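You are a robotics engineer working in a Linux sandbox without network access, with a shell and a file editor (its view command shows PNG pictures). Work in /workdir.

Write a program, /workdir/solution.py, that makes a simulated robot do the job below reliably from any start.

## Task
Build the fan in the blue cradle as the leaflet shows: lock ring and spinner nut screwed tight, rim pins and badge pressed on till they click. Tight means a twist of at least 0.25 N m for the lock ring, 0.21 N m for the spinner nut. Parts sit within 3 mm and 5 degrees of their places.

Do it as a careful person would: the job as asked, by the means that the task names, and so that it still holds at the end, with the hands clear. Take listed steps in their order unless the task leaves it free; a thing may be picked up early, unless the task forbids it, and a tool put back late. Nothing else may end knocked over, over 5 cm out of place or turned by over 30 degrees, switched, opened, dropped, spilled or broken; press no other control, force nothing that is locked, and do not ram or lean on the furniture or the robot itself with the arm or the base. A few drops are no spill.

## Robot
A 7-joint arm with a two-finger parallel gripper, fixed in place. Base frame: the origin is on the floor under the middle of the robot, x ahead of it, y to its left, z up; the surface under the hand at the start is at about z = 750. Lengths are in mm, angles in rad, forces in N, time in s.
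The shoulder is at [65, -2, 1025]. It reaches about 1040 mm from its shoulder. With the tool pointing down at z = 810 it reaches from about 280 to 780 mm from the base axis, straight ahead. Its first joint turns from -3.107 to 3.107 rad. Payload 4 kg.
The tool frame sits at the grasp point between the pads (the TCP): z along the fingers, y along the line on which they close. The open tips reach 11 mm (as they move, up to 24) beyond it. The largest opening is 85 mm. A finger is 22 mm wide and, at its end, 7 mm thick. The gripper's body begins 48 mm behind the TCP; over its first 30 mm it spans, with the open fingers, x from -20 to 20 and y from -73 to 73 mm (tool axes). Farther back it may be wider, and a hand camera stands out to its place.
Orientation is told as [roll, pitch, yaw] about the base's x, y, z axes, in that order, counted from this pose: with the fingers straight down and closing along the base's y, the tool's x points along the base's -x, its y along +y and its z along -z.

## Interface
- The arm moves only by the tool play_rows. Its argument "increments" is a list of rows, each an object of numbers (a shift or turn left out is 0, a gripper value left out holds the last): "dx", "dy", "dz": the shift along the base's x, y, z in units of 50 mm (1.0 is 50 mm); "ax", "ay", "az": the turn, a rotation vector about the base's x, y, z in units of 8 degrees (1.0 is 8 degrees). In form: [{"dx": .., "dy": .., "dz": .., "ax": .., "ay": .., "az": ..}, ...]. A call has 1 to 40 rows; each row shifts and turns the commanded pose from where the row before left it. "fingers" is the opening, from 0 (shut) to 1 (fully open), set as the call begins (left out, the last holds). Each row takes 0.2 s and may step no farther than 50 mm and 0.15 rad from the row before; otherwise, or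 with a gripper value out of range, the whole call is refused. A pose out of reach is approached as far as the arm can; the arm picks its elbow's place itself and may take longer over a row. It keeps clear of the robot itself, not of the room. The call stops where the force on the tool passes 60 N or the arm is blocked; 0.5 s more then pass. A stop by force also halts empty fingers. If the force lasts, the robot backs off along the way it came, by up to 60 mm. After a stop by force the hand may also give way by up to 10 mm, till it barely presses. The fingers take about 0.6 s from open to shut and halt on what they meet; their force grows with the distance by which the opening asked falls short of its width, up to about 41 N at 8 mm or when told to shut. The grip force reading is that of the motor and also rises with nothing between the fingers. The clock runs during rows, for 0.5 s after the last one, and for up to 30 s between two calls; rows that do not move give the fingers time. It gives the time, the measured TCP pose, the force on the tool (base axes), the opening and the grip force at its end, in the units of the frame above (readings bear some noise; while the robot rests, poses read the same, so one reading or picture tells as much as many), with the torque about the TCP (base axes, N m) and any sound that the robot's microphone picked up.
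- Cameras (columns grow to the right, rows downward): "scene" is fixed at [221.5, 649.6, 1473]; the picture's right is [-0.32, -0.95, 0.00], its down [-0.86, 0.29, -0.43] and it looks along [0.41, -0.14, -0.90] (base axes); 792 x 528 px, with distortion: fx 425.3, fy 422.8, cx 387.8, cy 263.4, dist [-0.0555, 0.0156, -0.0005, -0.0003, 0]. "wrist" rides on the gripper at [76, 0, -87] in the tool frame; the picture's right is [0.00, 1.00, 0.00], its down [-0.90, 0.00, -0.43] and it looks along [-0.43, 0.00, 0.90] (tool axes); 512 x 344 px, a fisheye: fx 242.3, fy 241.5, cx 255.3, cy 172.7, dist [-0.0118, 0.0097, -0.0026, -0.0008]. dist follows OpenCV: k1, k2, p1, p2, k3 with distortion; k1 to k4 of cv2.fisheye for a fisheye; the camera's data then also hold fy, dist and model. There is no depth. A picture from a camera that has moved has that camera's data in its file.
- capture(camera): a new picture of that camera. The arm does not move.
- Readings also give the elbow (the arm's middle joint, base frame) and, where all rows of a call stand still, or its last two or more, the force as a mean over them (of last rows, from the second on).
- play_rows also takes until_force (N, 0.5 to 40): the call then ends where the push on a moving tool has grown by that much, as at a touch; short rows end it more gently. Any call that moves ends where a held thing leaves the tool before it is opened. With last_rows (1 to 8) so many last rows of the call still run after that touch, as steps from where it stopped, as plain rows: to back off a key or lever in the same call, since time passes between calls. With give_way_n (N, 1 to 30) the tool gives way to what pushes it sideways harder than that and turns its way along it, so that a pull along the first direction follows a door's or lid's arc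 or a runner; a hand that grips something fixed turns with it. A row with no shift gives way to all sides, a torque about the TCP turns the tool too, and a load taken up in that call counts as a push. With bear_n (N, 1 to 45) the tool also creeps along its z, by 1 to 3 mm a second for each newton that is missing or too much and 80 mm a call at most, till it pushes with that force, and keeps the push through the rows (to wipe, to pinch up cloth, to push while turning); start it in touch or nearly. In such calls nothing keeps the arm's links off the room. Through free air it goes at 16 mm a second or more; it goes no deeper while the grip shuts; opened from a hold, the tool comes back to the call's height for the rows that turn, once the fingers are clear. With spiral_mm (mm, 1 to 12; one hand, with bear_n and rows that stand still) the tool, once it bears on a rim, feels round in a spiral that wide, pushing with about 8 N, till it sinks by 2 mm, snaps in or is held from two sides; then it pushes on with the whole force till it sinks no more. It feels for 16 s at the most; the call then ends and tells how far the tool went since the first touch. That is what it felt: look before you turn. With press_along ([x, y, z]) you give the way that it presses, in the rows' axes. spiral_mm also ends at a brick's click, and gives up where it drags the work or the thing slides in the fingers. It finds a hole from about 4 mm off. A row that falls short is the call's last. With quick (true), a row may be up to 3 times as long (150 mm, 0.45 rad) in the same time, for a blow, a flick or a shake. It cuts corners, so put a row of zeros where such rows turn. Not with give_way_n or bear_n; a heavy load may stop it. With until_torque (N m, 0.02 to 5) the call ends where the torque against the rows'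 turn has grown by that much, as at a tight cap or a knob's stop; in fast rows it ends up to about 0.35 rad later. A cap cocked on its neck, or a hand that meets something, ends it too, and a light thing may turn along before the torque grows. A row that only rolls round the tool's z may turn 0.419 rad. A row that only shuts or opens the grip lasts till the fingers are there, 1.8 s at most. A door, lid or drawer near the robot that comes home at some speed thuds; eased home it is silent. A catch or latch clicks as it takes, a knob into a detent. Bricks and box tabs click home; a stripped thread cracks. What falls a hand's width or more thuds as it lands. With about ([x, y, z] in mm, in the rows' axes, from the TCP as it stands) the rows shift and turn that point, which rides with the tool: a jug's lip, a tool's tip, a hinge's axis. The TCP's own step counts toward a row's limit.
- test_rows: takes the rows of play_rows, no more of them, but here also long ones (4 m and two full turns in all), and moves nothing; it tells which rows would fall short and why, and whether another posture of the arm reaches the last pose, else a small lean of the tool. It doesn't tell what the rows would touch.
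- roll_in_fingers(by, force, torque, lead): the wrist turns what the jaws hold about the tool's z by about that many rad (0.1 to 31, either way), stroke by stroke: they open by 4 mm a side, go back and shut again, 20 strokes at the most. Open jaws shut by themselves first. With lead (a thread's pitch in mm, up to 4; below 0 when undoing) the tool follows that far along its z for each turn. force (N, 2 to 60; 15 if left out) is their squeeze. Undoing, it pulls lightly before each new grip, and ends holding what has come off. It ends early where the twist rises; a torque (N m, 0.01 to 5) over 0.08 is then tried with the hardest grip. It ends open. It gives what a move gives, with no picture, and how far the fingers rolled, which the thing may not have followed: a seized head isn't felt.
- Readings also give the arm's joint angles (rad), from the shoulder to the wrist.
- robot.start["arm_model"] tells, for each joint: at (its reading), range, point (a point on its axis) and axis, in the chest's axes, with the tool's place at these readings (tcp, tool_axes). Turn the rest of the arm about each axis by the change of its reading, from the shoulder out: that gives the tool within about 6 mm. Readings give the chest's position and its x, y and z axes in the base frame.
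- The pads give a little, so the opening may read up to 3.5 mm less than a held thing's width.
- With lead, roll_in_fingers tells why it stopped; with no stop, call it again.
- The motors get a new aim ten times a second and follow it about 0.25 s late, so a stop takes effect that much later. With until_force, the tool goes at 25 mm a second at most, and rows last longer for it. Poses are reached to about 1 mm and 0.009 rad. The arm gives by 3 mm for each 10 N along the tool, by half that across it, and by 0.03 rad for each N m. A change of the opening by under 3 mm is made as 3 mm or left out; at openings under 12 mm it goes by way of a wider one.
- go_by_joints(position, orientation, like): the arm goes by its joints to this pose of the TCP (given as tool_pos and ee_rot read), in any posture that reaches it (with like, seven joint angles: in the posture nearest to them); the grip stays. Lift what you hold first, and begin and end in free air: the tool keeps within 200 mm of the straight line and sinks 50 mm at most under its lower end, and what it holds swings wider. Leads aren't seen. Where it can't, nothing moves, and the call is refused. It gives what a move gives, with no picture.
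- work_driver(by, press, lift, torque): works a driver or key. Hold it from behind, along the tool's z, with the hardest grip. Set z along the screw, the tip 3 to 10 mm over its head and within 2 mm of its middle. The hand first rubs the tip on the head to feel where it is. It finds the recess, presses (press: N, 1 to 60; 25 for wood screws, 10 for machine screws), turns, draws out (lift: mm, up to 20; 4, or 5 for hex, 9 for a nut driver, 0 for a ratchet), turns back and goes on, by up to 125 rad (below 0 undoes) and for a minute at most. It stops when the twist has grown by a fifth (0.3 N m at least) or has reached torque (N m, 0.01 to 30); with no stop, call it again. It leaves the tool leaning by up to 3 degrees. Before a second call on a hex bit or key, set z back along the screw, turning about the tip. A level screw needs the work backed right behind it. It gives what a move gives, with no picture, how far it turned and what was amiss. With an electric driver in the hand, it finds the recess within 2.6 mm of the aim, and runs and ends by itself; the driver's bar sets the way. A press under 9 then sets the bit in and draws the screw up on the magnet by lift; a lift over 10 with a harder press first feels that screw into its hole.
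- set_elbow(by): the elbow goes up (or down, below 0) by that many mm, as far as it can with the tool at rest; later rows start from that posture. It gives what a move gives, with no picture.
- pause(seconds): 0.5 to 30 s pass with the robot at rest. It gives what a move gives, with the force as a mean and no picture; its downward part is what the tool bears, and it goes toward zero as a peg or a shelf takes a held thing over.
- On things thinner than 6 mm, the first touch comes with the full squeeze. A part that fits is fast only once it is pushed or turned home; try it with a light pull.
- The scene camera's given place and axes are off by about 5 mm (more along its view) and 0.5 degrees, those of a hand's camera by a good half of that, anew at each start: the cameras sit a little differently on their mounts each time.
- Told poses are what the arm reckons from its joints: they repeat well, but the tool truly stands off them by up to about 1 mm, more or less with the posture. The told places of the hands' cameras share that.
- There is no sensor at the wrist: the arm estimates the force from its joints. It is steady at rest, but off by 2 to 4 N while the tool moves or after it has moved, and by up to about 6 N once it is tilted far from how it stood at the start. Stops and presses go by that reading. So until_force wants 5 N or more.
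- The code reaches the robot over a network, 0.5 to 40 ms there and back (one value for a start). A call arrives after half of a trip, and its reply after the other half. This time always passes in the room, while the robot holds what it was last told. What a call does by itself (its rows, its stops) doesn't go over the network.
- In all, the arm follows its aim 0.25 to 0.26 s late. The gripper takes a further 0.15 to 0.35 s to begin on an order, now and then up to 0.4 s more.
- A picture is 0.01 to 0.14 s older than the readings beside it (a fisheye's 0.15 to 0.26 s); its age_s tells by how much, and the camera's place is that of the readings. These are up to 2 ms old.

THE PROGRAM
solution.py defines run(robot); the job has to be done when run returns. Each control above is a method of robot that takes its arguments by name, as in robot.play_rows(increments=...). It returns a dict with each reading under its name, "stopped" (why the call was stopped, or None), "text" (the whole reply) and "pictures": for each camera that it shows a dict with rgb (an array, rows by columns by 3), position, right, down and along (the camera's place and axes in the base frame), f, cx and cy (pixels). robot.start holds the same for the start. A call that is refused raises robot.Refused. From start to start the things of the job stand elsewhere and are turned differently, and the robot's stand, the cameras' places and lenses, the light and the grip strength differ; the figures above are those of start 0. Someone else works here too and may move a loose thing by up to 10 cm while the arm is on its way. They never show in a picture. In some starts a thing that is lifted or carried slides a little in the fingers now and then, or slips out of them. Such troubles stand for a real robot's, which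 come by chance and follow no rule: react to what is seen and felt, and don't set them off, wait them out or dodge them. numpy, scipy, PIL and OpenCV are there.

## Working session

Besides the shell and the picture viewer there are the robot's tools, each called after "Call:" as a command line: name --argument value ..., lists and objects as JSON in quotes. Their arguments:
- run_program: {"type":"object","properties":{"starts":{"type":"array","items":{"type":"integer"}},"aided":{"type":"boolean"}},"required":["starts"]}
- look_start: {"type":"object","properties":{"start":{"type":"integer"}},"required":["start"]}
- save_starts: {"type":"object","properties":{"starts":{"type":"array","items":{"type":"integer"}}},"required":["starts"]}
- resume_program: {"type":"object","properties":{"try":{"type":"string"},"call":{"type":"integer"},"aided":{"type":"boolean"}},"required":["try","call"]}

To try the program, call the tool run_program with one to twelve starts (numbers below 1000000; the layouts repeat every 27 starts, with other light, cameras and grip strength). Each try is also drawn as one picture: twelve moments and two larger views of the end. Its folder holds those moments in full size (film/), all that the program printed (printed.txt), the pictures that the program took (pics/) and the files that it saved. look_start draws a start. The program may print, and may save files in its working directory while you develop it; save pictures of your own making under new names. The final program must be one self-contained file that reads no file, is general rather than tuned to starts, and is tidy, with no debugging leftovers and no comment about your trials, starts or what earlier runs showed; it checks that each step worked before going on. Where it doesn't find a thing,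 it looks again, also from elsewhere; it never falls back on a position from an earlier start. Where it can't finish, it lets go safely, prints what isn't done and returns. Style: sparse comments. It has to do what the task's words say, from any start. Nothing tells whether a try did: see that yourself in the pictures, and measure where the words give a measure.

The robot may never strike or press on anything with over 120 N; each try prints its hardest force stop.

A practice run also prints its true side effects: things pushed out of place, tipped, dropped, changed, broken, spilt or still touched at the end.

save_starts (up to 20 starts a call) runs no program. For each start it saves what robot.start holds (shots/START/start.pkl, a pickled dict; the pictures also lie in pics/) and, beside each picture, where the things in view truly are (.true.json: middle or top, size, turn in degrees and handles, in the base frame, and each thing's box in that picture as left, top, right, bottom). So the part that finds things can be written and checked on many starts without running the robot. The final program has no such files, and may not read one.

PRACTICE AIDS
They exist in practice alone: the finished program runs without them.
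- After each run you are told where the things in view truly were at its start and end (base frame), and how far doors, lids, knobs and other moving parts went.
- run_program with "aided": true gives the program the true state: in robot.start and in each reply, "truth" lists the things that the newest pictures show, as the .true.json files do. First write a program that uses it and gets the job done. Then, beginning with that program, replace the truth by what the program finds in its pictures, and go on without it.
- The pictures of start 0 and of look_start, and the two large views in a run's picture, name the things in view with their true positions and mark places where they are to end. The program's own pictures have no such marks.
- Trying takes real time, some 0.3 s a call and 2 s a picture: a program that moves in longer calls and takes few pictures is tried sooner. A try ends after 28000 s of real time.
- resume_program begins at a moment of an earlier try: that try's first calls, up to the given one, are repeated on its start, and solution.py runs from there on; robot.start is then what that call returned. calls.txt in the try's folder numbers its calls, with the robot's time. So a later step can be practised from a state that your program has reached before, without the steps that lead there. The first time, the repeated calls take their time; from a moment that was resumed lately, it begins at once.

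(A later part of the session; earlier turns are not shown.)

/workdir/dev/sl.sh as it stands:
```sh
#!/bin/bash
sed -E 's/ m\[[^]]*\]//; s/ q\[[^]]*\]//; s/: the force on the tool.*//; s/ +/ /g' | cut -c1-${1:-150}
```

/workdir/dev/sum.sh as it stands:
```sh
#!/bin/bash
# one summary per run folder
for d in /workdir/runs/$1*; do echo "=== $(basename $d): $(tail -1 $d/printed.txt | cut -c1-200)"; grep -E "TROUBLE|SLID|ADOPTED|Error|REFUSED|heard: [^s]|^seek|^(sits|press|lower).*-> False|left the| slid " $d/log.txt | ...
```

```bash
cd /workdir; dev/sum.sh 071 140 14
```

```text
=== 071_start112: Stopped: no pin is at hand. Not done: rim pin 6, badge.
 #60 play25 t107.5 p[474.0, 117.8, 840.9] f[2.1, 1.5, -0.6] q[-0.2, 1.0, -0.2] w0.0 g36.4 stopped in row 6: the held thing left the tool; th
rack_pin(rim pin@[-63.1 -121.7 6.5]y-5t90) TROUBLE stopped on the way (stopped in row 6: the held thing left the tool; the commanded pose is
seek(rim pin@[-150.5 -219.3 71.3]y-248t77) -> None [0.5s]
 #119 play25 t200.5 p[313.2, 274.9, 818.2] f[-0.7, 0.9, 0.6] q[1.1, 0.8, 0.4] w0.0 g38.7 stopped in row 25: the held thing left the tool; th
rack_pin(rim pin@[-132.7 -15.2 6.5]y19t90) TROUBLE stopped on the way (stopped in row 25: the held thing left the tool; the commanded pose i
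seek(rim pin@[-169.8 -17.3 42.8]y45t0) -> None [0.5s]
press([5.66 -0 26.74] [-98.5 57 113.8] ((-2.50 2.50 6 6.50) (30 14 13 9.50)) [1.1 1.6 1.7]) -> False [0.1s]
fit_pin() TROUBLE a pin did not go into its hole
 #732 play28 t1392.4 p[416.1, 381.4, 983.9] f[0.5, 1.4, 0.0] q[0.9, 0.6, 0.2] w0.0 g35.8 stops so far: 1, the hardest at 60 N | stopped in r
fit_pin() TROUBLE stopped on the way (stopped in row 18: the held thing left the tool; the commanded pose is now the measured one)
 #733 paus {'seconds': 0.5} t1393.4 p[416.1, 381.4, 983.9] f[1.23, 0.04, -0.07] q[0.9, 0.6, 0.2] w0.0 g35.6 heard: thud | stops so far: 1, t
seek(rim pin@[-10 -17.3 207.6]y-55t0) -> None [0.9s]
      5 fit_pin() TROUBLE no pin is at hand
=== 071_start113: The fan is built.
 #199 play38 t354.4 p[278.7, 344.9, 840.3] f[-0.3, 0.0, 1.5] q[0.9, 0.8, 0.5] w0.0 g37.2 stopped in row 22: the held thing left the tool; th
rack_pin(rim pin@[-44.2 166.8 6.5]y-36t90) TROUBLE stopped on the way (stopped in row 22: the held thing left the tool; the commanded pose i
seek(rim pin@[-89 74.4 68.8]y42t39) -> None [0.4s]
 #341 play12 t580.1 p[183.4, 449.2, 956.7] f[-0.1, -0.6, -0.5] q[1.4, 0.4, 0.2] w0.0 g39.4 stopped in row 5: the held thing left the tool; t
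put_on(rear guard [-0.77 0.28 1.33 2.37 3.42 4.47] 0.00) TROUBLE stopped on the way (stopped in row 5: the held thing left the tool; the com
seek(rear guard@[-16.9 284.1 152.7]y12t0) -> None [0.4s]
seek(shaft collar@[102.6 -276.8 0]y0t0) -> None [0.1s]
 #468 play3 t936.0 p[296.5, 615.3, 823.8] f[1.1, -0.4, -0.2] q[1.1, 1.0, -0.2] w29.6 g0.0 stopped in row 3: the held thing left the tool; th
put_on(impeller [0 0.52 1.05 1.57 2.09 2.62 3.14 3.67 4.19 4.71 5.24 5.76] 0.00) TROUBLE the impeller was not gripped
seek(impeller@[119.4 229.8 39]y74t0) -> None [0.4s]
=== 071_start114: The fan is built.
rack_pin(rim pin@[43.6 -119 6.5]y-224t90) TROUBLE the rim pin was not gripped
seek(rim pin@[43.3 -118.8 6.5]y-225t90) -> None [0.6s]
sits(rear guard@[1.7 -1.4 68.4]y-44t0) -> False [1.1s]
sits(rear guard@[-1.8 0.2 73]y-37t5) -> False [1.0s]
confirm(rear guard@[1.7 -1.4 68.4]y-44t0) TROUBLE the rear guard does not sit in its place
sits(rear guard@[1.1 -1.2 70]y-37t0) -> False [1.0s]
lower([1.1 -1.2 70] 19.00) -> False [0.1s]
put_on(rear guard [-0.76 0.29 1.33 2.38 3.43 4.48] 0.00) TROUBLE the rear guard did not go on
seek(rear guard@[-5.1 254.5 0]y-0t0) -> None [0.4s]
put_on(front guard [-0.76 0.29 1.33 2.38 3.43 4.48] 0.00) TROUBLE the front guard sits badly in the fingers
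seek(front guard@[-114.8 -321.3 0]y11t0) -> None [0.6s]
seek(front guard@[-113.7 -321.3 0]y14t0) -> None [0.5s]
=== 071_start115: The fan is built.
seek(rear guard@[-84.7 281.2 0]y7t0) -> None [0.4s]
=== 071_start116: Stopped: no pin is at hand. Not done: rim pin 6, badge.
seek(rim pin@[55.2 -101 6.5]y15t90) -> None [0.5s]
press([9.31 0 25.93] [-99.9 55.4 114.2] ((-2.50 2.50 6 6.50) (30 14 13 9.50)) [-2.3 1 -0.8]) -> False [0.0s]
press([9.31 0 25.93] [-99 54.6 114.2] ((-2.50 2.50 6 6.50) (30 14 13 9.50)) [-2.5 -2.4 -0.2]) -> False [0.0s]
press([9.31 0 25.93] [-99 56.3 114.2] ((-2.50 2.50 6 6.50) (30 14 13 9.50)) [-1.8 -0.4 -0.7]) -> False [0.0s]
press([9.31 0 25.93] [-100.7 56.3 114.2] ((-2.50 2.50 6 6.50) (30 14 13 9.50)) [-1.6 0.2 -1.1]) -> False [0.0s]
press([9.31 0 25.93] [-100.7 54.6 114.2] ((-2.50 2.50 6 6.50) (30 14 13 9.50)) [-2.4 -1.2 0.2]) -> False [0.0s]
fit_pin() TROUBLE a pin did not go into its hole
press([9.22 0 25.63] [-99.9 55.4 114.2] ((-2.50 2.50 6 6.50) (30 14 13 9.50)) [-2.6 -0.7 2.6]) -> False [0.0s]
press([9.22 0 25.63] [-99 54.6 114.2] ((-2.50 2.50 6 6.50) (30 14 13 9.50)) [-2.8 -2 1.9]) -> False [0.0s]
press([9.22 0 25.63] [-99 56.3 114.2] ((-2.50 2.50 6 6.50) (30 14 13 9.50)) [-1.1 -0.3 0.2]) -> False [0.0s]
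press([9.22 0 25.63] [-100.7 56.3 114.2] ((-2.50 2.50 6 6.50) (30 14 13 9.50)) [-2.4 0.9 0.9]) -> False [0.0s]
press([9.22 0 25.63] [-100.7 54.6 114.2] ((-2.50 2.50 6 6.50) (30 14 13 9.50)) [-2.8 0.9 0.1]) -> False [0.0s]
fit_pin() TROUBLE a pin did not go into its hole
press([9.09 0 26.83] [-99.9 55.4 114.2] ((-2.50 2.50 6 6.50) (30 14 13 9.50)) [-1.2 -0.3 1.2]) -> False [0.0s]
=== 071_start117: The fan is built.
seek(shaft collar@[223.1 -337 0]y0t0) -> None [0.1s]
=== 071_start118: The fan is built.
 #241 play3 t409.9 p[580.7, 391.7, 812.0] f[-0.2, -3.1, 1.1] q[1.2, 1.3, 0.2] w0.0 g32.1 stopped in row 3: the held thing left the tool; the
rack_pin(rim pin@[-206.4 122 6.5]y-39t90) TROUBLE the rim pin was not gripped
seek(rim pin@[120.6 -49.2 46.1]y-39t90) -> None [0.3s]
 check_hold motor -> True changed 2.2 ADOPTED
 #305 play30 t512.8 p[607.4, 297.4, 840.7] f[1.2, 1.3, 2.3] q[0.0, 1.3, -0.2] w0.0 g31.8 stopped in row 4: the held thing left the tool; the
rack_pin(rim pin@[125.3 -26 11]y2t180) TROUBLE stopped on the way (stopped in row 4: the held thing left the tool; the commanded pose is now
seek(rim pin@[75.6 -85.9 73.3]y-246t86) -> None [0.3s]
 check_hold shaft collar -> True changed 3.5 ADOPTED
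 #737 play18 {'until_force': 5} t1433.2 p[432.5, 536.1, 795.4] f[-0.2, 0.2, 3.2] q[1.3, 0.9, 0.2] w0.0 g35.7 stopped in row 1: the held thin
=== 071_start119: The fan is built.
lower([0 0 10.] 27 9 8) -> False [0.1s]
fit_motor() TROUBLE the motor did not go into the cradle
seek(motor@[137.4 -105.2 0]y5t0) -> None [0.4s]
clear_way() TROUBLE the shaft collar was not gripped
seek(shaft collar@[-85.6 -82.1 0]y0t0) -> None [0.1s]
=== 071_start120: The fan is built.
sits(rear guard@[0.2 0.7 68.1]y16t0) -> False [1.1s]
sits(rear guard@[0.4 2.7 71.7]y19t5) -> False [1.1s]
confirm(rear guard@[0.2 0.7 68.1]y16t0) TROUBLE the rear guard does not sit in its place
sits(rear guard@[0.3 0.6 70]y19t0) -> False [1.0s]
put_on(rear guard [-0.77 0.28 1.32 2.37 3.42 4.47] 0.00) TROUBLE the rear guard was not gripped
seek(rear guard@[-0 2.7 72.2]y19t5) -> None [9.4s]
sits(rear guard@[0.3 0.6 70]y80t0) -> False [1.1s]
 #355 play3 t563.5 p[71.1, 441.3, 844.7] f[-0.2, 1.9, 0.2] q[1.4, 0.6, -0.1] w0.0 g36.2 stopped in row 3: the held thing left the tool; the 
put_on(rear guard [-0.77 0.28 1.32 2.37 3.42 4.47] 0.00) TROUBLE the rear guard was not gripped
seek(rear guard@[-55.1 229 39.2]y80t0) -> None [0.4s]
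=== 071_start121: The fan is built.
rack_pin(rim pin@[-127.5 115.6 6.5]y14t90) TROUBLE the rim pin was not gripped
seek(rim pin@[-134.2 159.2 6.4]y-166t90) -> None [0.4s]
seek(impeller@[203.6 211.9 0]y84t0) -> None [0.5s]
=== 071_start122: The fan is built.
seek(lock ring@[118.6 23.8 0]y0t0) -> None [0.6s]
=== 071_start123: The fan is built.
 check_hold shaft collar -> True changed 2.1 ADOPTED
```

```bash
cd /workdir && awk '/STEP fit_pin6/{f=1} f' runs/071_start112/log.txt | dev/sl.sh 200 | head -90
```

```text
>> STEP fit_pin6 t 1469.7
plan(rim pin@[207.1 -56. 6.5]y-47t90 (grip(side -47 lean 64 cost 0.0))) -> None [0.0s]
plan_move(rim pin@[207.1 -56. 6.5]y-47t90 ()) -> None [0.1s]
rack_pin(rim pin@[207.1 -56. 6.5]y-47t90) TROUBLE the rim pin cannot be reached
 #786 paus {'seconds': 0.5} t1470.8 p[294.4, 367.3, 928.7] f[0.3, 1.6, -1.38] w22.5 g0.1 stops so far: 1, the hardest at 60 N
recover() -> None [0.0s]
plan(rim pin@[207.1 -56. 6.5]y-47t90 (grip(side -47 lean 64 cost 0.0))) -> None [0.0s]
plan_move(rim pin@[207.1 -56. 6.5]y-47t90 ()) -> None [0.1s]
rack_pin(rim pin@[207.1 -56. 6.5]y-47t90) TROUBLE the rim pin cannot be reached
 #787 paus {'seconds': 0.5} t1472.0 p[294.4, 367.3, 928.8] f[0.32, 1.59, -1.39] w22.5 g0.1 stops so far: 1, the hardest at 60 N
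recover() -> None [0.0s]
plan(rim pin@[207.1 -56. 6.5]y-47t90 (grip(side -47 lean 64 cost 0.0))) -> None [0.0s]
plan_move(rim pin@[207.1 -56. 6.5]y-47t90 ()) -> None [0.1s]
rack_pin(rim pin@[207.1 -56. 6.5]y-47t90) TROUBLE the rim pin cannot be reached
 #788 paus {'seconds': 0.5} t1473.1 p[294.4, 367.3, 928.8] f[0.29, 1.56, -1.38] w22.5 g0.1 stops so far: 1, the hardest at 60 N
recover() -> None [0.0s]
fit_pin() TROUBLE no pin is at hand
 #789 paus {'seconds': 0.5} t1474.2 p[294.4, 367.3, 928.8] f[0.31, 1.58, -1.38] w22.5 g0.1 stops so far: 1, the hardest at 60 N
recover() -> None [0.0s]
>> STEP fit_pin6 t 1474.2
plan(rim pin@[207.1 -56. 6.5]y-47t90 (grip(side -47 lean 64 cost 0.0))) -> None [0.0s]
plan_move(rim pin@[207.1 -56. 6.5]y-47t90 ()) -> None [0.1s]
rack_pin(rim pin@[207.1 -56. 6.5]y-47t90) TROUBLE the rim pin cannot be reached
 #790 paus {'seconds': 0.5} t1475.3 p[294.4, 367.3, 928.8] f[0.31, 1.58, -1.39] w22.5 g0.0 stops so far: 1, the hardest at 60 N
recover() -> None [0.0s]
plan(rim pin@[207.1 -56. 6.5]y-47t90 (grip(side -47 lean 64 cost 0.0))) -> None [0.0s]
plan_move(rim pin@[207.1 -56. 6.5]y-47t90 ()) -> None [0.2s]
rack_pin(rim pin@[207.1 -56. 6.5]y-47t90) TROUBLE the rim pin cannot be reached
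 #791 paus {'seconds': 0.5} t1476.5 p[294.4, 367.3, 928.8] f[0.29, 1.6, -1.37] w22.5 g0.0 stops so far: 1, the hardest at 60 N
recover() -> None [0.0s]
plan(rim pin@[207.1 -56. 6.5]y-47t90 (grip(side -47 lean 64 cost 0.0))) -> None [0.0s]
plan_move(rim pin@[207.1 -56. 6.5]y-47t90 ()) -> None [0.1s]
rack_pin(rim pin@[207.1 -56. 6.5]y-47t90) TROUBLE the rim pin cannot be reached
 #792 paus {'seconds': 0.5} t1477.6 p[294.4, 367.3, 928.8] f[0.3, 1.58, -1.37] w22.5 g0.0 stops so far: 1, the hardest at 60 N
recover() -> None [0.0s]
fit_pin() TROUBLE no pin is at hand
 #793 paus {'seconds': 0.5} t1478.6 p[294.4, 367.3, 928.8] f[0.32, 1.56, -1.35] w22.5 g0.0 stops so far: 1, the hardest at 60 N
recover() -> None [0.0s]
>> STEP fit_pin6 t 1478.6
plan(rim pin@[207.1 -56. 6.5]y-47t90 (grip(side -47 lean 64 cost 0.0))) -> None [0.0s]
plan_move(rim pin@[207.1 -56. 6.5]y-47t90 ()) -> None [0.1s]
rack_pin(rim pin@[207.1 -56. 6.5]y-47t90) TROUBLE the rim pin cannot be reached
 #794 paus {'seconds': 0.5} t1479.7 p[294.4, 367.3, 928.8] f[0.36, 1.53, -1.34] w22.5 g0.1 stops so far: 1, the hardest at 60 N
recover() -> None [0.0s]
plan(rim pin@[207.1 -56. 6.5]y-47t90 (grip(side -47 lean 64 cost 0.0))) -> None [0.0s]
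plan_move(rim pin@[207.1 -56. 6.5]y-47t90 ()) -> None [0.1s]
rack_pin(rim pin@[207.1 -56. 6.5]y-47t90) TROUBLE the rim pin cannot be reached
 #795 paus {'seconds': 0.5} t1480.9 p[294.4, 367.3, 928.8] f[0.35, 1.51, -1.33] w22.5 g0.0 stops so far: 1, the hardest at 60 N
recover() -> None [0.0s]
plan(rim pin@[207.1 -56. 6.5]y-47t90 (grip(side -47 lean 64 cost 0.0))) -> None [0.0s]
plan_move(rim pin@[207.1 -56. 6.5]y-47t90 ()) -> None [0.1s]
rack_pin(rim pin@[207.1 -56. 6.5]y-47t90) TROUBLE the rim pin cannot be reached
 #796 paus {'seconds': 0.5} t1482.0 p[294.4, 367.3, 928.8] f[0.34, 1.52, -1.35] w22.5 g0.1 stops so far: 1, the hardest at 60 N
recover() -> None [0.0s]
fit_pin() TROUBLE no pin is at hand
 #797 paus {'seconds': 0.5} t1483.0 p[294.4, 367.3, 928.8] f[0.33, 1.51, -1.35] w22.5 g0.0 stops so far: 1, the hardest at 60 N
recover() -> None [0.0s]
>> STEP fit_pin6 t 1483.0
plan(rim pin@[207.1 -56. 6.5]y-47t90 (grip(side -47 lean 64 cost 0.0))) -> None [0.0s]
plan_move(rim pin@[207.1 -56. 6.5]y-47t90 ()) -> None [0.1s]
rack_pin(rim pin@[207.1 -56. 6.5]y-47t90) TROUBLE the rim pin cannot be reached
 #798 paus {'seconds': 0.5} t1484.1 p[294.4, 367.3, 928.8] f[0.36, 1.52, -1.34] w22.5 g0.1 stops so far: 1, the hardest at 60 N
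recover() -> None [0.0s]
plan(rim pin@[207.1 -56. 6.5]y-47t90 (grip(side -47 lean 64 cost 0.0))) -> None [0.0s]
plan_move(rim pin@[207.1 -56. 6.5]y-47t90 ()) -> None [0.1s]
rack_pin(rim pin@[207.1 -56. 6.5]y-47t90) TROUBLE the rim pin cannot be reached
 #799 paus {'seconds': 0.5} t1485.3 p[294.4, 367.3, 928.8] f[0.35, 1.51, -1.33] w22.5 g0.1 stops so far: 1, the hardest at 60 N
recover() -> None [0.0s]
plan(rim pin@[207.1 -56. 6.5]y-47t90 (grip(side -47 lean 64 cost 0.0))) -> None [0.0s]
plan_move(rim pin@[207.1 -56. 6.5]y-47t90 ()) -> None [0.1s]
rack_pin(rim pin@[207.1 -56. 6.5]y-47t90) TROUBLE the rim pin cannot be reached
 #800 paus {'seconds': 0.5} t1486.4 p[294.4, 367.3, 928.8] f[0.34, 1.52, -1.33] w22.5 g0.1 stops so far: 1, the hardest at 60 N
recover() -> None [0.0s]
fit_pin() TROUBLE no pin is at hand
 #801 paus {'seconds': 0.5} t1487.4 p[294.4, 367.3, 928.8] f[0.36, 1.48, -1.33] w22.5 g0.1 stops so far: 1, the hardest at 60 N
recover() -> None [0.0s]
>> STEP fit_pin6 t 1487.4
plan(rim pin@[207.1 -56. 6.5]y-47t90 (grip(side -47 lean 64 cost 0.0))) -> None [0.0s]
plan_move(rim pin@[207.1 -56. 6.5]y-47t90 ()) -> None [0.1s]
rack_pin(rim pin@[207.1 -56. 6.5]y-47t90) TROUBLE the rim pin cannot be reached
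 #802 paus {'seconds': 0.5} t1488.5 p[294.4, 367.3, 928.8] f[0.38, 1.49, -1.3] w22.5 g0.0 stops so far: 1, the hardest at 60 N
recover() -> None [0.0s]
plan(rim pin@[207.1 -56. 6.5]y-47t90 (grip(side -47 lean 64 cost 0.0))) -> None [0.0s]
plan_move(rim pin@[207.1 -56. 6.5]y-47t90 ()) -> None [0.1s]
rack_pin(rim pin@[207.1 -56. 6.5]y-47t90) TROUBLE the rim pin cannot be reached
 #803 paus {'seconds': 0.5} t1489.7 p[294.4, 367.3, 928.8] f[0.38, 1.46, -1.33] w22.5 g0.0 stops so far: 1, the hardest at 60 N
recover() -> None [0.0s]
plan(rim pin@[207.1 -56. 6.5]y-47t90 (grip(side -47 lean 64 cost 0.0))) -> None [0.0s]
plan_move(rim pin@[207.1 -56. 6.5]y-47t90 ()) -> None [0.1s]
rack_pin(rim pin@[207.1 -56. 6.5]y-47t90) TROUBLE the rim pin cannot be reached
```

```bash
cd /workdir && n=$(grep -n "stops so far" runs/071_start112/log.txt | head -1 | cut -d: -f1); sed -n "$((n-32)),$((n+8))p" runs/071_start112/log.txt | sed -E 's/ m\[[^]]*\]//; s/ +/ /g' | cut -c1-260; grep "seek(rim pin@\[ *-10" runs/071_start112/log.txt; ls runs/071_start112/pics | tail -12
```

```text
 fit front guard at [ 0.3 -0. 109.9] d[-0.1 -0.1 0.04] r[0. 0. 0.] q1.00 -> s93
 #558 play2 t1189.8 p[440.6, 510.7, 904.1] f[0.1, 0.6, 0.7] q[0.9, 0.9, -0.1] w12.8 g48.4 
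 #559 play17 t1193.7 p[441.3, 511.5, 898.1] f[1.2, 0.7, 5.5] q[0.9, 0.9, -0.1] w12.8 g48.8 
 #560 play1 t1194.4 p[441.4, 511.5, 897.8] f[0.9, 1.1, 5.1] q[0.9, 0.9, -0.1] w12.8 g48.9 
 #561 play1 t1195.1 p[442.0, 511.9, 896.9] f[1.4, 1.6, 5.6] q[0.9, 0.9, -0.1] w12.8 g49.1 
 #562 play1 t1195.8 p[442.2, 511.8, 896.3] f[2.7, 1.4, 7.6] q[0.9, 0.9, -0.1] w12.8 g48.6 
 #563 play1 t1196.5 p[442.6, 512.1, 894.2] f[1.4, 1.3, 7.7] q[0.9, 0.9, -0.1] w12.8 g48.5 
 #564 play1 t1197.2 p[443.8, 514.2, 893.0] f[3.3, -0.3, 7.5] q[0.9, 0.9, -0.1] w12.8 g48.8 
 #565 play1 t1197.9 p[444.4, 515.2, 892.2] f[2.7, -1.2, 6.3] q[0.9, 1.0, -0.1] w12.8 g49.0 
 #566 play1 t1198.6 p[444.8, 516.8, 890.5] f[3.3, -1.2, 8.5] q[0.9, 1.0, -0.1] w12.8 g48.8 
 #567 play1 t1199.3 p[444.7, 518.2, 889.6] f[2.6, -1.7, 9.5] q[0.9, 1.0, -0.1] w12.8 g48.3 
 #568 play1 t1200.0 p[444.6, 518.3, 889.1] f[2.9, -1.1, 10.6] q[0.9, 1.0, -0.1] w12.8 g48.3 
 #569 play1 t1200.8 p[444.5, 518.5, 888.7] f[2.0, -0.7, 11.9] q[0.9, 1.0, -0.1] w12.8 g48.3 
 #570 play1 t1201.7 p[444.6, 518.9, 888.0] f[1.9, -0.1, 12.9] q[0.9, 1.0, -0.1] w12.8 g48.7 
 #571 play1 t1202.4 p[444.4, 519.0, 887.6] f[1.9, 0.9, 13.2] q[0.9, 1.0, -0.1] w12.8 g48.6 
 #572 play1 t1203.1 p[444.2, 519.4, 887.0] f[0.8, -0.3, 15.7] q[0.9, 1.0, -0.1] w12.8 g48.9 
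 #573 play1 t1203.8 p[444.2, 519.2, 882.8] f[1.2, 2.0, 12.0] q[0.9, 1.0, -0.1] w12.8 g48.8 heard: snap
press([-5.16 -0. 26.39] [ 98.8 57.4 113.8] ((-2.50 2.50 6 6.50) (30 14 13 9.50)) [0.1 0.6 0.7]) -> True [0.0s]
 PRESS idle 1 0.4,-0.6,7.9:0,-1,6 0.5,-0.7,7.6:1,-1,5 1.0,-1.3,6.7:1,-1,6 1.1,-1.5,6.1:1,-2,8 1.3,-1.8,4.0:1,-1,8 3.0,-2.5,3.0:-0,-3,8 3.8,-2.9,2.2:-1,-3,6 5.2,-2.9,0.6:-1,-4,8 6.3,-2.4,-0.3:-2,-3,10 6.4,-2.3,-0.8:-1,-3,11 6.6,-2.1,-1.2:-1,-2,12 6.8,-2.0,-1.8:
 #574 play4 t1205.1 p[441.0, 511.0, 889.8] f[1.5, -0.1, 0.7] q[0.9, 0.9, -0.1] w12.8 g48.3 
 #575 play1 {'fingers': 0.16} t1206.3 p[440.8, 511.0, 888.5] f[1.64, 1.28, 1.09] q[0.9, 0.9, -0.1] w14.1 g0.0 
 #576 play1 {'fingers': 0.26} t1207.4 p[440.8, 511.0, 888.5] f[1.47, 1.67, 1.49] q[0.9, 0.9, -0.1] w22.1 g0.0 
 #577 play3 t1208.6 p[440.7, 511.1, 929.4] f[0.0, 0.7, 1.0] q[0.9, 0.9, -0.1] w22.1 g0.0 
fit_pin() -> None [3.0s]
== checkpoint fit_pin1 call 577 t=1208.6
>> STEP fit_pin2 t 1208.6
plan(rim pin@[-170.2 -84.9 16. ]y45t0) -> (grip(side 30 lean 0 cost 0.0) ([-98.6 56.7 113.8])) [0.9s]
 #578 play13 t1213.7 p[345.8, 212.6, 832.0] f[0.8, 1.7, 0.7] q[0.7, 0.5, 0.1] w22.1 g0.0 
 fit rim pin at [-170.3 -85.2 16. ] d[-0.13 -0.26 -0.03] r[0. 0. 0.] q0.98 -> s94
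plan(rim pin@[-170.3 -85.2 16. ]y45t0) -> (grip(side 30 lean 0 cost 0.0) ([-98.6 56.7 113.8])) [0.9s]
 #581 play1 t1216.4 p[345.3, 213.0, 814.2] f[0.7, 0.1, 1.4] q[0.7, 0.5, 0.0] w22.1 g0.1 
 #582 play8 {'until_force': 7} t1218.5 p[345.2, 212.5, 792.1] f[1.7, 1.8, -0.6] q[0.7, 0.5, 0.0] w22.1 g0.1 
 #583 play1 {'fingers': 0.0} t1219.5 p[344.7, 212.9, 792.7] f[0.41, 0.99, 1.81] q[0.7, 0.5, 0.0] w12.8 g48.9 stops so far: 1, the hardest at 60 N | stopped in row 1: the force on the tool passed its limit at 60 N (the readings are from after the stop); the com
 #584 play3 t1220.6 p[345.2, 211.7, 832.4] f[1.2, 0.9, -1.2] q[0.7, 0.4, 0.1] w12.8 g0.1 stops so far: 1, the hardest at 60 N
 #585 play8 t1222.9 p[295.2, 364.8, 918.5] f[1.1, 0.2, -0.3] q[1.0, 0.4, 0.0] w12.8 g0.1 stops so far: 1, the hardest at 60 N
 #586 paus {'seconds': 0.5} t1223.9 p[295.3, 364.7, 918.5] f[1.16, 0.23, -0.24] q[1.0, 0.4, 0.0] w12.8 g0.1 stops so far: 1, the hardest at 60 N
 fit front guard at [ 0.5 0.4 109.9] d[0.09 0.3 0.07] r[0. 0. 0.] q0.88 -> s95
 #588 play2 t1224.8 p[295.4, 364.7, 903.0] f[1.1, 1.6, 1.7] q[1.0, 0.5, 0.0] w12.8 g0.1 stops so far: 1, the hardest at 60 N
 #589 play17 t1228.7 p[294.8, 365.3, 896.1] f[1.0, 0.1, 0.0] q[1.0, 0.5, 0.0] w12.8 g0.0 stops so far: 1, the hardest at 60 N
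 #590 play1 t1229.4 p[294.7, 365.1, 893.8] f[-0.1, 1.3, 2.0] q[1.0, 0.5, 0.0] w12.8 g0.1 stops so far: 1, the hardest at 60 N
 #591 play1 t1230.1 p[294.8, 365.1, 892.7] f[0.6, 2.1, 1.5] q[1.0, 0.5, 0.0] w12.8 g0.1 stops so far: 1, the hardest at 60 N
seek(rim pin@[-10.  -17.3 207.6]y-55t0) -> None [0.9s]
809_wrist.json
809_wrist.png
812_wrist.json
812_wrist.png
815_wrist.json
815_wrist.png
820_wrist.json
820_wrist.png
829_wrist.json
829_wrist.png
869_wrist.json
869_wrist.png
```

```bash
cd /workdir && ls runs/071_start112/ck_fit_pin*; sed -n 1,25p dev/t_tum.py; n=$(grep -n "#732 play" runs/071_start112/log.txt | head -1 | cut -d: -f1); sed -n "$((n-12)),$((n))p" runs/071_start112/log.txt | dev/sl.sh 150
```

```text
runs/071_start112/ck_fit_pin1.pkl
runs/071_start112/ck_fit_pin2.pkl
runs/071_start112/ck_fit_pin3.pkl
runs/071_start112/ck_fit_pin4.pkl
runs/071_start112/ck_fit_pin5.pkl
exec(open('/workdir/dev/tum.py').read())
done=set()
for f in sorted(sum((glob.glob(f'/workdir/runs/{p}*/tumble*.pkl') for p in sys.argv[1:]),[])):
    job,thing,views,t=load(f)
    if not t or os.environ.get('K','') not in t['name']: continue
    key=(f.split('/')[-2],tuple(np.round(t['centre'])))
    if key in done: continue
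    done.add(key); c=job.cradle; rel=lambda p:((p-c.p)@c.R).round(1)
    W=[]; _h=hunt
    def hunt(*a):
        for x in _h(*a): W.append(x); yield x
    t0=time.time(); r=job.tumbles(views,thing); hunt=_h; w,s=max(W,key=lambda x:x[0])
    print(f[14:-4],t['name'],rel(vec(t['centre'])),t['tilt'],'->','%.2f'%w,rel(s.p+s.R[:,2]*s.kind.height/2),'%.0f'%(s.tilt/DEG),'lift %.0f'%s.lift,'%.0fs'%(time.time()-t0),len(views))
    near=[(round(w,2),round(o.tilt/DEG),round(fit(views,o.pieces,o.p,o.R,(.1,)*3+(0,)*3,(2,))[2],2)) for w,o in sorted(W,key=lambda x:-x[0]) if norm(o.p+o.R[:,2]*o.kind.height/2-vec(t['centre']))<10]
    print('      near',len(near),near[:3],'false %.2f'%max([w for w,o in W if norm(o.p+o.R[:,2]*o.kind.height/2-vec(t['centre']))>=10],default=0))
    place=vec(thing.p[:2],BENCH)
    for ch in (Chart(views[:2],place,0,(150+thing.kind.radius,)*2), job.chart(views[2:5])): print('      search',[(rel(o.middle),round(o.tilt/DEG)) for o in job.search(ch,thing.kind,1,thing)],end='')
    print()
== checkpoint fit_pin4 call 723 t=1375.6
>> STEP fit_pin5 t 1375.6
plan(rim pin@[-169.8 17. 16. ]y45t0) -> (grip(side -180 lean 0 cost 0.0) ([ 99.3 -56.5 113.8])) [0.2s]
 #724 play18 t1380.5 p[272.5, 288.6, 831.5] f[-0.1, 0.6, 0.8] w22.5 g0.0 stops so far: 1, the hardest at 60 N
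 #725 set_ {'by': 200} t1381.8 p[272.3, 288.5, 831.5] f[0.9, 0.8, -0.3] w22.5 g0.0 out of reach, approached as far as the arm can: row 1 | stops so fa
 #726 paus {'seconds': 0.5} t1382.8 p[272.4, 288.4, 831.4] f[1.18, 0.79, -0.23] w22.5 g0.1 stops so far: 1, the hardest at 60 N
 fit rim pin at [-170.1 17.1 15.9] d[-0.27 0.04 -0.05] r[0. 0. 0.] q0.98 -> s104
plan(rim pin@[-170.1 17.1 15.9]y45t0) -> (grip(side -180 lean 0 cost 0.0) ([ 99.3 -56.5 113.8])) [0.3s]
 #728 play1 t1383.8 p[273.6, 287.9, 813.7] f[0.7, 1.9, 0.2] w22.5 g0.1 stops so far: 1, the hardest at 60 N
 #729 play8 {'until_force': 7} t1385.9 p[273.0, 287.3, 792.1] f[1.2, 0.5, 1.3] w22.5 g0.0 stops so far: 1, the hardest at 60 N
 #730 play1 {'fingers': 0.0} t1387.2 p[273.0, 287.2, 792.2] f[1.16, 0.08, 1.49] w12.8 g48.6 stops so far: 1, the hardest at 60 N
 #731 play3 t1388.3 p[272.8, 287.2, 833.0] f[1.2, 0.7, -0.7] w12.8 g48.7 stops so far: 1, the hardest at 60 N
 #732 play28 t1392.4 p[416.1, 381.4, 983.9] f[0.5, 1.4, 0.0] w0.0 g35.8 stops so far: 1, the hardest at 60 N | stopped in row 18: the held thing left 
```

```bash
cd /workdir && awk '/STEP fit_pin/{f=1} f' runs/071_start116/log.txt | grep -v "^  #" | grep -vE "^plan|^press|checkpoint|^recover" | dev/sl.sh 170 | uniq | head -90
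```

```text
>> STEP fit_pin1 t 1126.6
 fit rim pin at [-169.6 85.5 15.9] d[ 0.77 0.62 -0.12] r[0. 0. 0.] q1.00 -> s89
 fit front guard at [ -0.2 0. 110. ] d[0.15 0.16 0.05] r[0. 0. 0.] q1.00 -> s90
 PRESS idle 2 1.0,-0.2,7.6:2,-2,4 1.7,-0.1,6.9:2,-2,6 1.6,-0.1,6.5:3,-1,5 2.8,-0.2,4.8:3,-2,6 4.0,0.2,3.7:1,-1,6 4.2,0.1,3.3:-0,-2,8 4.3,0.1,2.9:-1,-2,10 4.4,0.4,0.7:0,-3
fit_pin() -> None [3.1s]
>> STEP fit_pin2 t 1164.5
 fit rim pin at [-169.4 -85.4 15.9] d[ 0.4 -0.72 -0.1 ] r[0. 0. 0.] q0.98 -> s91
 fit front guard at [ -0.3 0.2 110. ] d[-0.03 0.34 0.03] r[0. 0. 0.] q0.94 -> s92
 PRESS idle 1 0.8,-0.8,7.8:1,2,5 1.4,-0.8,7.0:3,3,5 1.4,-0.8,6.4:3,4,6 2.4,-1.7,5.1:3,2,6 4.1,-2.0,3.5:3,-1,8 5.1,-2.5,2.4:3,-1,8 5.3,-2.3,1.7:1,0,8 5.3,-2.3,0.3:1,1,13 5
fit_pin() -> None [3.6s]
>> STEP fit_pin3 t 1203.8
 fit rim pin at [-170.1 -50.7 15.9] d[-0.11 0.16 -0.06] r[0. 0. 0.] q0.89 -> s93
 fit front guard at [ -1.3 1.3 110. ] d[-1.01 1.42 0.04] r[0. 0. 0.] q0.77 -> s94
 PRESS idle 2 -0.2,0.9,7.2:2,-1,5 0.3,0.5,6.7:2,-1,7 1.2,-0.2,5.4:3,0,8 1.6,-0.0,3.7:4,-0,8 3.2,-0.6,2.0:-1,-3,7 4.9,-0.6,0.4:2,-2,9 6.6,-0.8,-1.2:1,-3,8 7.0,-0.5,-1.5:1,
fit_pin() -> None [2.0s]
>> STEP fit_pin4 t 1237.4
 fit rim pin at [-169.5 51.3 15.9] d[ 0.78 -0.05 -0.1 ] r[0. 0. 0.] q1.00 -> s95
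 fit rim pin at [-169.7 51.3 15.9] d[-0.18 0.04 -0.05] r[0. 0. 0.] q0.98 -> s96
 fit front guard at [ -0.7 -0.7 110. ] d[-0.37 -0.55 0.06] r[0. 0. 0.] q1.00 -> s97
 PRESS idle 1 1.5,-0.8,8.4:3,-2,5 1.9,-1.1,7.5:4,-3,8 2.6,-1.8,7.1:2,-2,8 2.6,-1.9,6.8:2,-2,9 3.3,-2.0,5.4:4,-2,10 4.6,-2.7,4.4:3,-3,10 5.3,-3.0,3.3:3,-4,11 6.5,-3.1,0.7:
fit_pin() -> None [2.4s]
>> STEP fit_pin5 t 1279.6
 fit rim pin at [-170.3 17.2 16. ] d[ 0.05 0.01 -0.05] r[0. 0. 0.] q1.00 -> s98
 fit front guard at [ 0. 1. 110.] d[0.33 1.14 0.02] r[0. 0. 0.] q0.35 -> s99
 PRESS idle -1 -0.7,0.5,7.2:0,4,4 0.3,1.3,6.5:2,6,7 0.4,1.3,6.5:2,6,10
 PRESS idle -0 -0.3,0.5,6.9:-0,-2,4 0.2,0.9,6.5:1,0,6 0.2,0.8,6.4:2,1,9 0.5,0.7,6.0:1,0,12 2.0,0.8,5.9:-6,-2,15
 PRESS idle -1 0.6,0.1,7.8:2,1,6 1.2,0.8,7.2:4,2,9
 PRESS idle -1 0.0,0.2,7.1:3,2,5 0.4,0.7,6.7:4,3,6 0.9,0.9,6.2:4,4,8 0.9,0.9,5.8:4,2,12
 PRESS idle 0 -0.6,-0.0,6.9:1,0,2 -0.1,0.3,6.4:2,-0,8 -0.1,0.3,6.3:2,-1,11
 fit rack at [-169.8 0.4 -0.1] d[ 0.22 0.42 -0.11] r[0. 0. 0.] q0.71 -> s100
lower([-170.1 17.7 15.9] 11 3 5) -> True [0.0s]
 GAP 0.0 -0.0 0.7
 fit rim pin at [-169.7 17.3 16. ] d[0.6 0.04 0.04] r[0. 0. 0.] q0.96 -> s101
fit_pin() TROUBLE a pin did not go into its hole
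>> STEP fit_pin5 t 1355.6
 fit rim pin at [-170.5 -16.7 16. ] d[-0.23 -0.31 -0.07] r[0. 0. 0.] q1.00 -> s102
 fit front guard at [ -2.8 1. 110. ] d[-2.48 1.14 0.08] r[0. 0. 0.] q1.00 -> s103
 PRESS idle 1 1.1,-0.1,8.3:2,1,4 2.0,0.2,7.5:3,1,7 2.3,0.3,6.6:4,1,9 3.2,0.2,5.4:3,1,9 4.7,0.2,4.0:4,1,8 6.3,0.1,2.7:3,0,8 6.8,0.1,2.1:3,0,10 7.2,0.3,0.2:3,0,10 7.3,0.3,-
fit_pin() -> None [1.3s]
>> STEP fit_pin6 t 1391.2
 fit rim pin at [-169.4 17.3 16. ] d[ 0.28 -0.01 -0.03] r[0. 0. 0.] q1.00 -> s104
 fit front guard at [ -0.5 0.3 110. ] d[-0.14 0.46 0.02] r[0. 0. 0.] q0.30 -> s105
 PRESS idle 3 -0.7,0.3,6.9:0,-1,5 -0.4,0.5,6.6:1,-1,8 0.0,0.8,6.2:3,1,9 0.2,0.9,6.0:4,1,14 1.5,1.1,5.8:-3,1,13 1.7,0.9,5.7:-1,1,17
 PRESS idle 2 -1.0,0.2,7.8:1,-1,4 -0.4,0.6,7.4:4,0,8 0.6,1.1,6.3:4,0,9 0.8,1.2,6.1:4,1,13 1.1,1.2,6.0:-0,-0,14 1.4,1.1,5.8:-3,1,18
 PRESS idle 0 -1.2,0.6,7.7:2,1,5 -0.2,1.1,6.8:4,2,8 -0.2,1.0,6.7:5,2,9 0.4,1.3,6.2:4,1,12
 PRESS idle 1 -1.1,0.6,7.1:1,4,4 -0.6,1.1,6.6:2,3,6 -0.4,1.0,6.3:2,5,10 -0.4,1.1,6.2:2,3,12 0.0,1.1,6.0:-1,2,12 0.3,1.4,5.7:-1,2,15
 PRESS idle 0 -1.5,0.4,7.2:1,2,6 -0.4,0.8,6.6:1,3,6 -0.2,0.9,6.3:3,3,9 -0.2,1.0,6.2:2,2,11 0.4,1.3,6.0:-2,2,14
 fit rack at [-169.7 0.1 0. ] d[0.3 0.09 0.02] r[0. 0. 0.] q0.82 -> s106
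lower([-169.1 17.4 16. ] 11 3 5) -> True [0.0s]
 GAP 0.0 -0.2 0.5
 fit rim pin at [-169.2 16.5 15.9] d[ 0.2 -0.71 -0.07] r[0. 0. 0.] q1.00 -> s107
fit_pin() TROUBLE a pin did not go into its hole
>> STEP fit_pin6 t 1471.3
 fit rim pin at [-169.3 16.3 15.9] d[-0. -0.26 -0.07] r[0. 0. 0.] q1.00 -> s108
 fit front guard at [ 0.7 1.4 110. ] d[1.06 1.48 0.01] r[0. 0. 0.] q0.37 -> s109
 PRESS idle 1 -0.4,-0.2,7.3:1,1,4 0.1,0.2,6.8:3,2,7 0.9,0.8,6.1:3,-0,9 0.9,0.7,6.0:4,1,12 1.2,0.5,5.8:-2,2,13 2.1,0.6,5.6:-2,1,14 2.3,0.8,5.6:-3,1,19
 PRESS idle 0 -0.8,-0.3,7.7:2,-1,2 -0.3,-0.1,7.2:4,-0,5 0.5,0.7,6.2:4,-1,7 0.5,0.6,6.1:5,-0,11 0.9,0.6,5.7:-1,-1,13 2.1,0.7,5.7:-3,0,16
 PRESS idle 0 0.2,-0.1,7.9:0,2,6 0.6,0.2,7.5:2,2,6 1.7,1.0,6.6:4,3,11
 PRESS idle 0 -0.3,0.1,7.2:0,1,5 0.3,0.7,6.6:3,1,7 0.7,1.0,6.0:4,1,10 0.8,1.0,5.8:1,3,10 1.0,1.1,5.7:0,2,12 2.2,1.0,5.3:-5,2,15
 PRESS idle 1 -0.0,0.3,7.3:-1,-0,3 0.6,0.6,6.6:-1,2,8 1.4,0.9,5.9:0,3,10 1.7,1.0,5.6:1,1,12 1.9,0.9,5.6:-1,2,11 2.0,0.9,5.5:-0,2,14
 fit rack at [-169.7 0.2 -0.1] d[ 0.34 0.24 -0.12] r[0. 0. 0.] q0.83 -> s110
lower([-168.9 16.5 15.8] 11 3 5) -> True [0.0s]
 GAP 0.0 -0.3 0.6
 fit rim pin at [-169.5 17.4 15.9] d[-0.3 1.15 -0. ] r[0. 0. 0.] q1.00 -> s111
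fit_pin() TROUBLE a pin did not go into its hole
>> STEP fit_pin6 t 1557.6
 fit rim pin at [-169.5 17.4 15.8] d[ 0.1 -0.09 -0.05] r[0. 0. 0.] q1.00 -> s112
 fit front guard at [ -0.2 0.7 110. ] d[0.08 0.82 0.03] r[0. 0. 0.] q0.33 -> s113
 PRESS idle 1 -0.1,0.3,6.7:2,2,6 0.3,0.6,6.3:3,3,8 0.4,0.7,6.3:4,3,12 1.1,0.6,6.1:0,2,12 1.2,0.6,5.9:1,1,15
 PRESS idle -0 -0.8,-0.1,7.1:0,-1,6 -0.3,0.2,6.7:1,0,8 0.3,0.9,6.2:3,1,11
 PRESS idle 0 -0.8,-0.1,7.3:-1,3,3 -0.6,0.2,6.8:1,4,6 0.3,0.6,6.4:3,4,10 0.6,0.7,6.3:-0,2,12
 PRESS idle 0 -0.1,0.3,6.3:-0,0,3 0.2,0.5,6.0:1,1,8 0.5,0.8,5.8:1,2,12 1.3,0.5,5.7:0,2,12 1.6,0.4,5.8:0,0,16
 PRESS idle 1 -0.7,0.0,6.9:-1,1,4 -0.4,0.6,6.2:2,-0,6 -0.2,0.7,6.1:1,-0,9 -0.1,0.7,6.0:1,0,11 0.4,0.7,6.0:2,0,15
 fit rack at [-169.7 0.3 -0.1] d[ 0.25 0.34 -0.14] r[0. 0. 0.] q0.82 -> s114
lower([-169.2 17.7 15.7] 11 3 5) -> True [0.0s]
 GAP 0.0 -0.2 0.5
 fit rim pin at [-169.2 17. 15.8] d[ 0.27 -0.38 -0.05] r[0. 0. 0.] q0.92 -> s115
fit_pin() TROUBLE a pin did not go into its hole
>> STEP fit_pin6 t 1631.8
 fit rim pin at [-169. 17.1 15.7] d[ 0.18 0.11 -0.03] r[0. 0. 0.] q1.00 -> s116
 fit front guard at [ -0.2 0.4 110. ] d[0.15 0.48 0.02] r[0. 0. 0.] q0.35 -> s117
 PRESS idle 2 -0.1,0.3,7.0:0,-1,4 0.2,0.7,6.6:1,-1,6 1.0,1.0,5.9:1,2,8 1.1,0.9,5.9:1,1,12 1.3,1.1,5.6:1,1,15
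 PRESS idle -0 -0.2,0.4,6.6:1,-1,5 0.1,0.9,6.1:1,-1,5 0.6,1.1,5.9:-1,-1,8 0.7,1.1,5.9:-0,-1,11 1.2,1.0,5.9:-3,2,15
 PRESS idle 1 -0.5,0.5,7.2:0,-1,4 -0.1,0.8,6.8:1,-1,5 0.2,1.0,6.4:2,1,9 0.6,1.2,5.7:3,2,13 1.3,1.4,5.6:-2,1,14 1.9,1.5,5.4:-3,-1,15
 PRESS idle -0 -0.7,0.3,6.9:2,-1,2 -0.1,0.7,6.4:2,-0,5 0.2,1.3,6.0:4,-1,8 0.3,1.1,6.0:1,-0,10 0.8,1.0,5.8:-1,1,15
 PRESS idle -1 -0.6,0.2,6.7:-0,-0,4 -0.1,0.8,6.0:0,0,5 0.0,0.8,5.9:0,-1,10 0.8,0.9,5.8:-5,0,9 0.9,0.7,5.7:-3,1,14
fit_pin() TROUBLE stopped on the way (stopped in row 15: the held thing left the tool; the commanded pose is now the measured one)
search(rim pin 1 rim pin@[-148.6 22.6 173. ]y80t4) -> (rim pin@[-140.6 21.5 11. ]y-237t180) [1.0s]
seek(rim pin@[-148.6 22.6 173. ]y80t4) -> None [1.0s]
>> STEP fit_pin6 t 1711.5
```

```bash
cd /workdir && python -c "
import cv2,numpy as np
ims=[cv2.imread(f'runs/071_start116/s{n}_fit_front_guard.jpg')[250:600,330:700] for n in (99,105,103)]
cv2.imwrite('/tmp/c.png',cv2.resize(np.hstack(ims),None,fx=1.4,fy=1.4,interpolation=cv2.INTER_CUBIC))"
```

```text
(no output)
```

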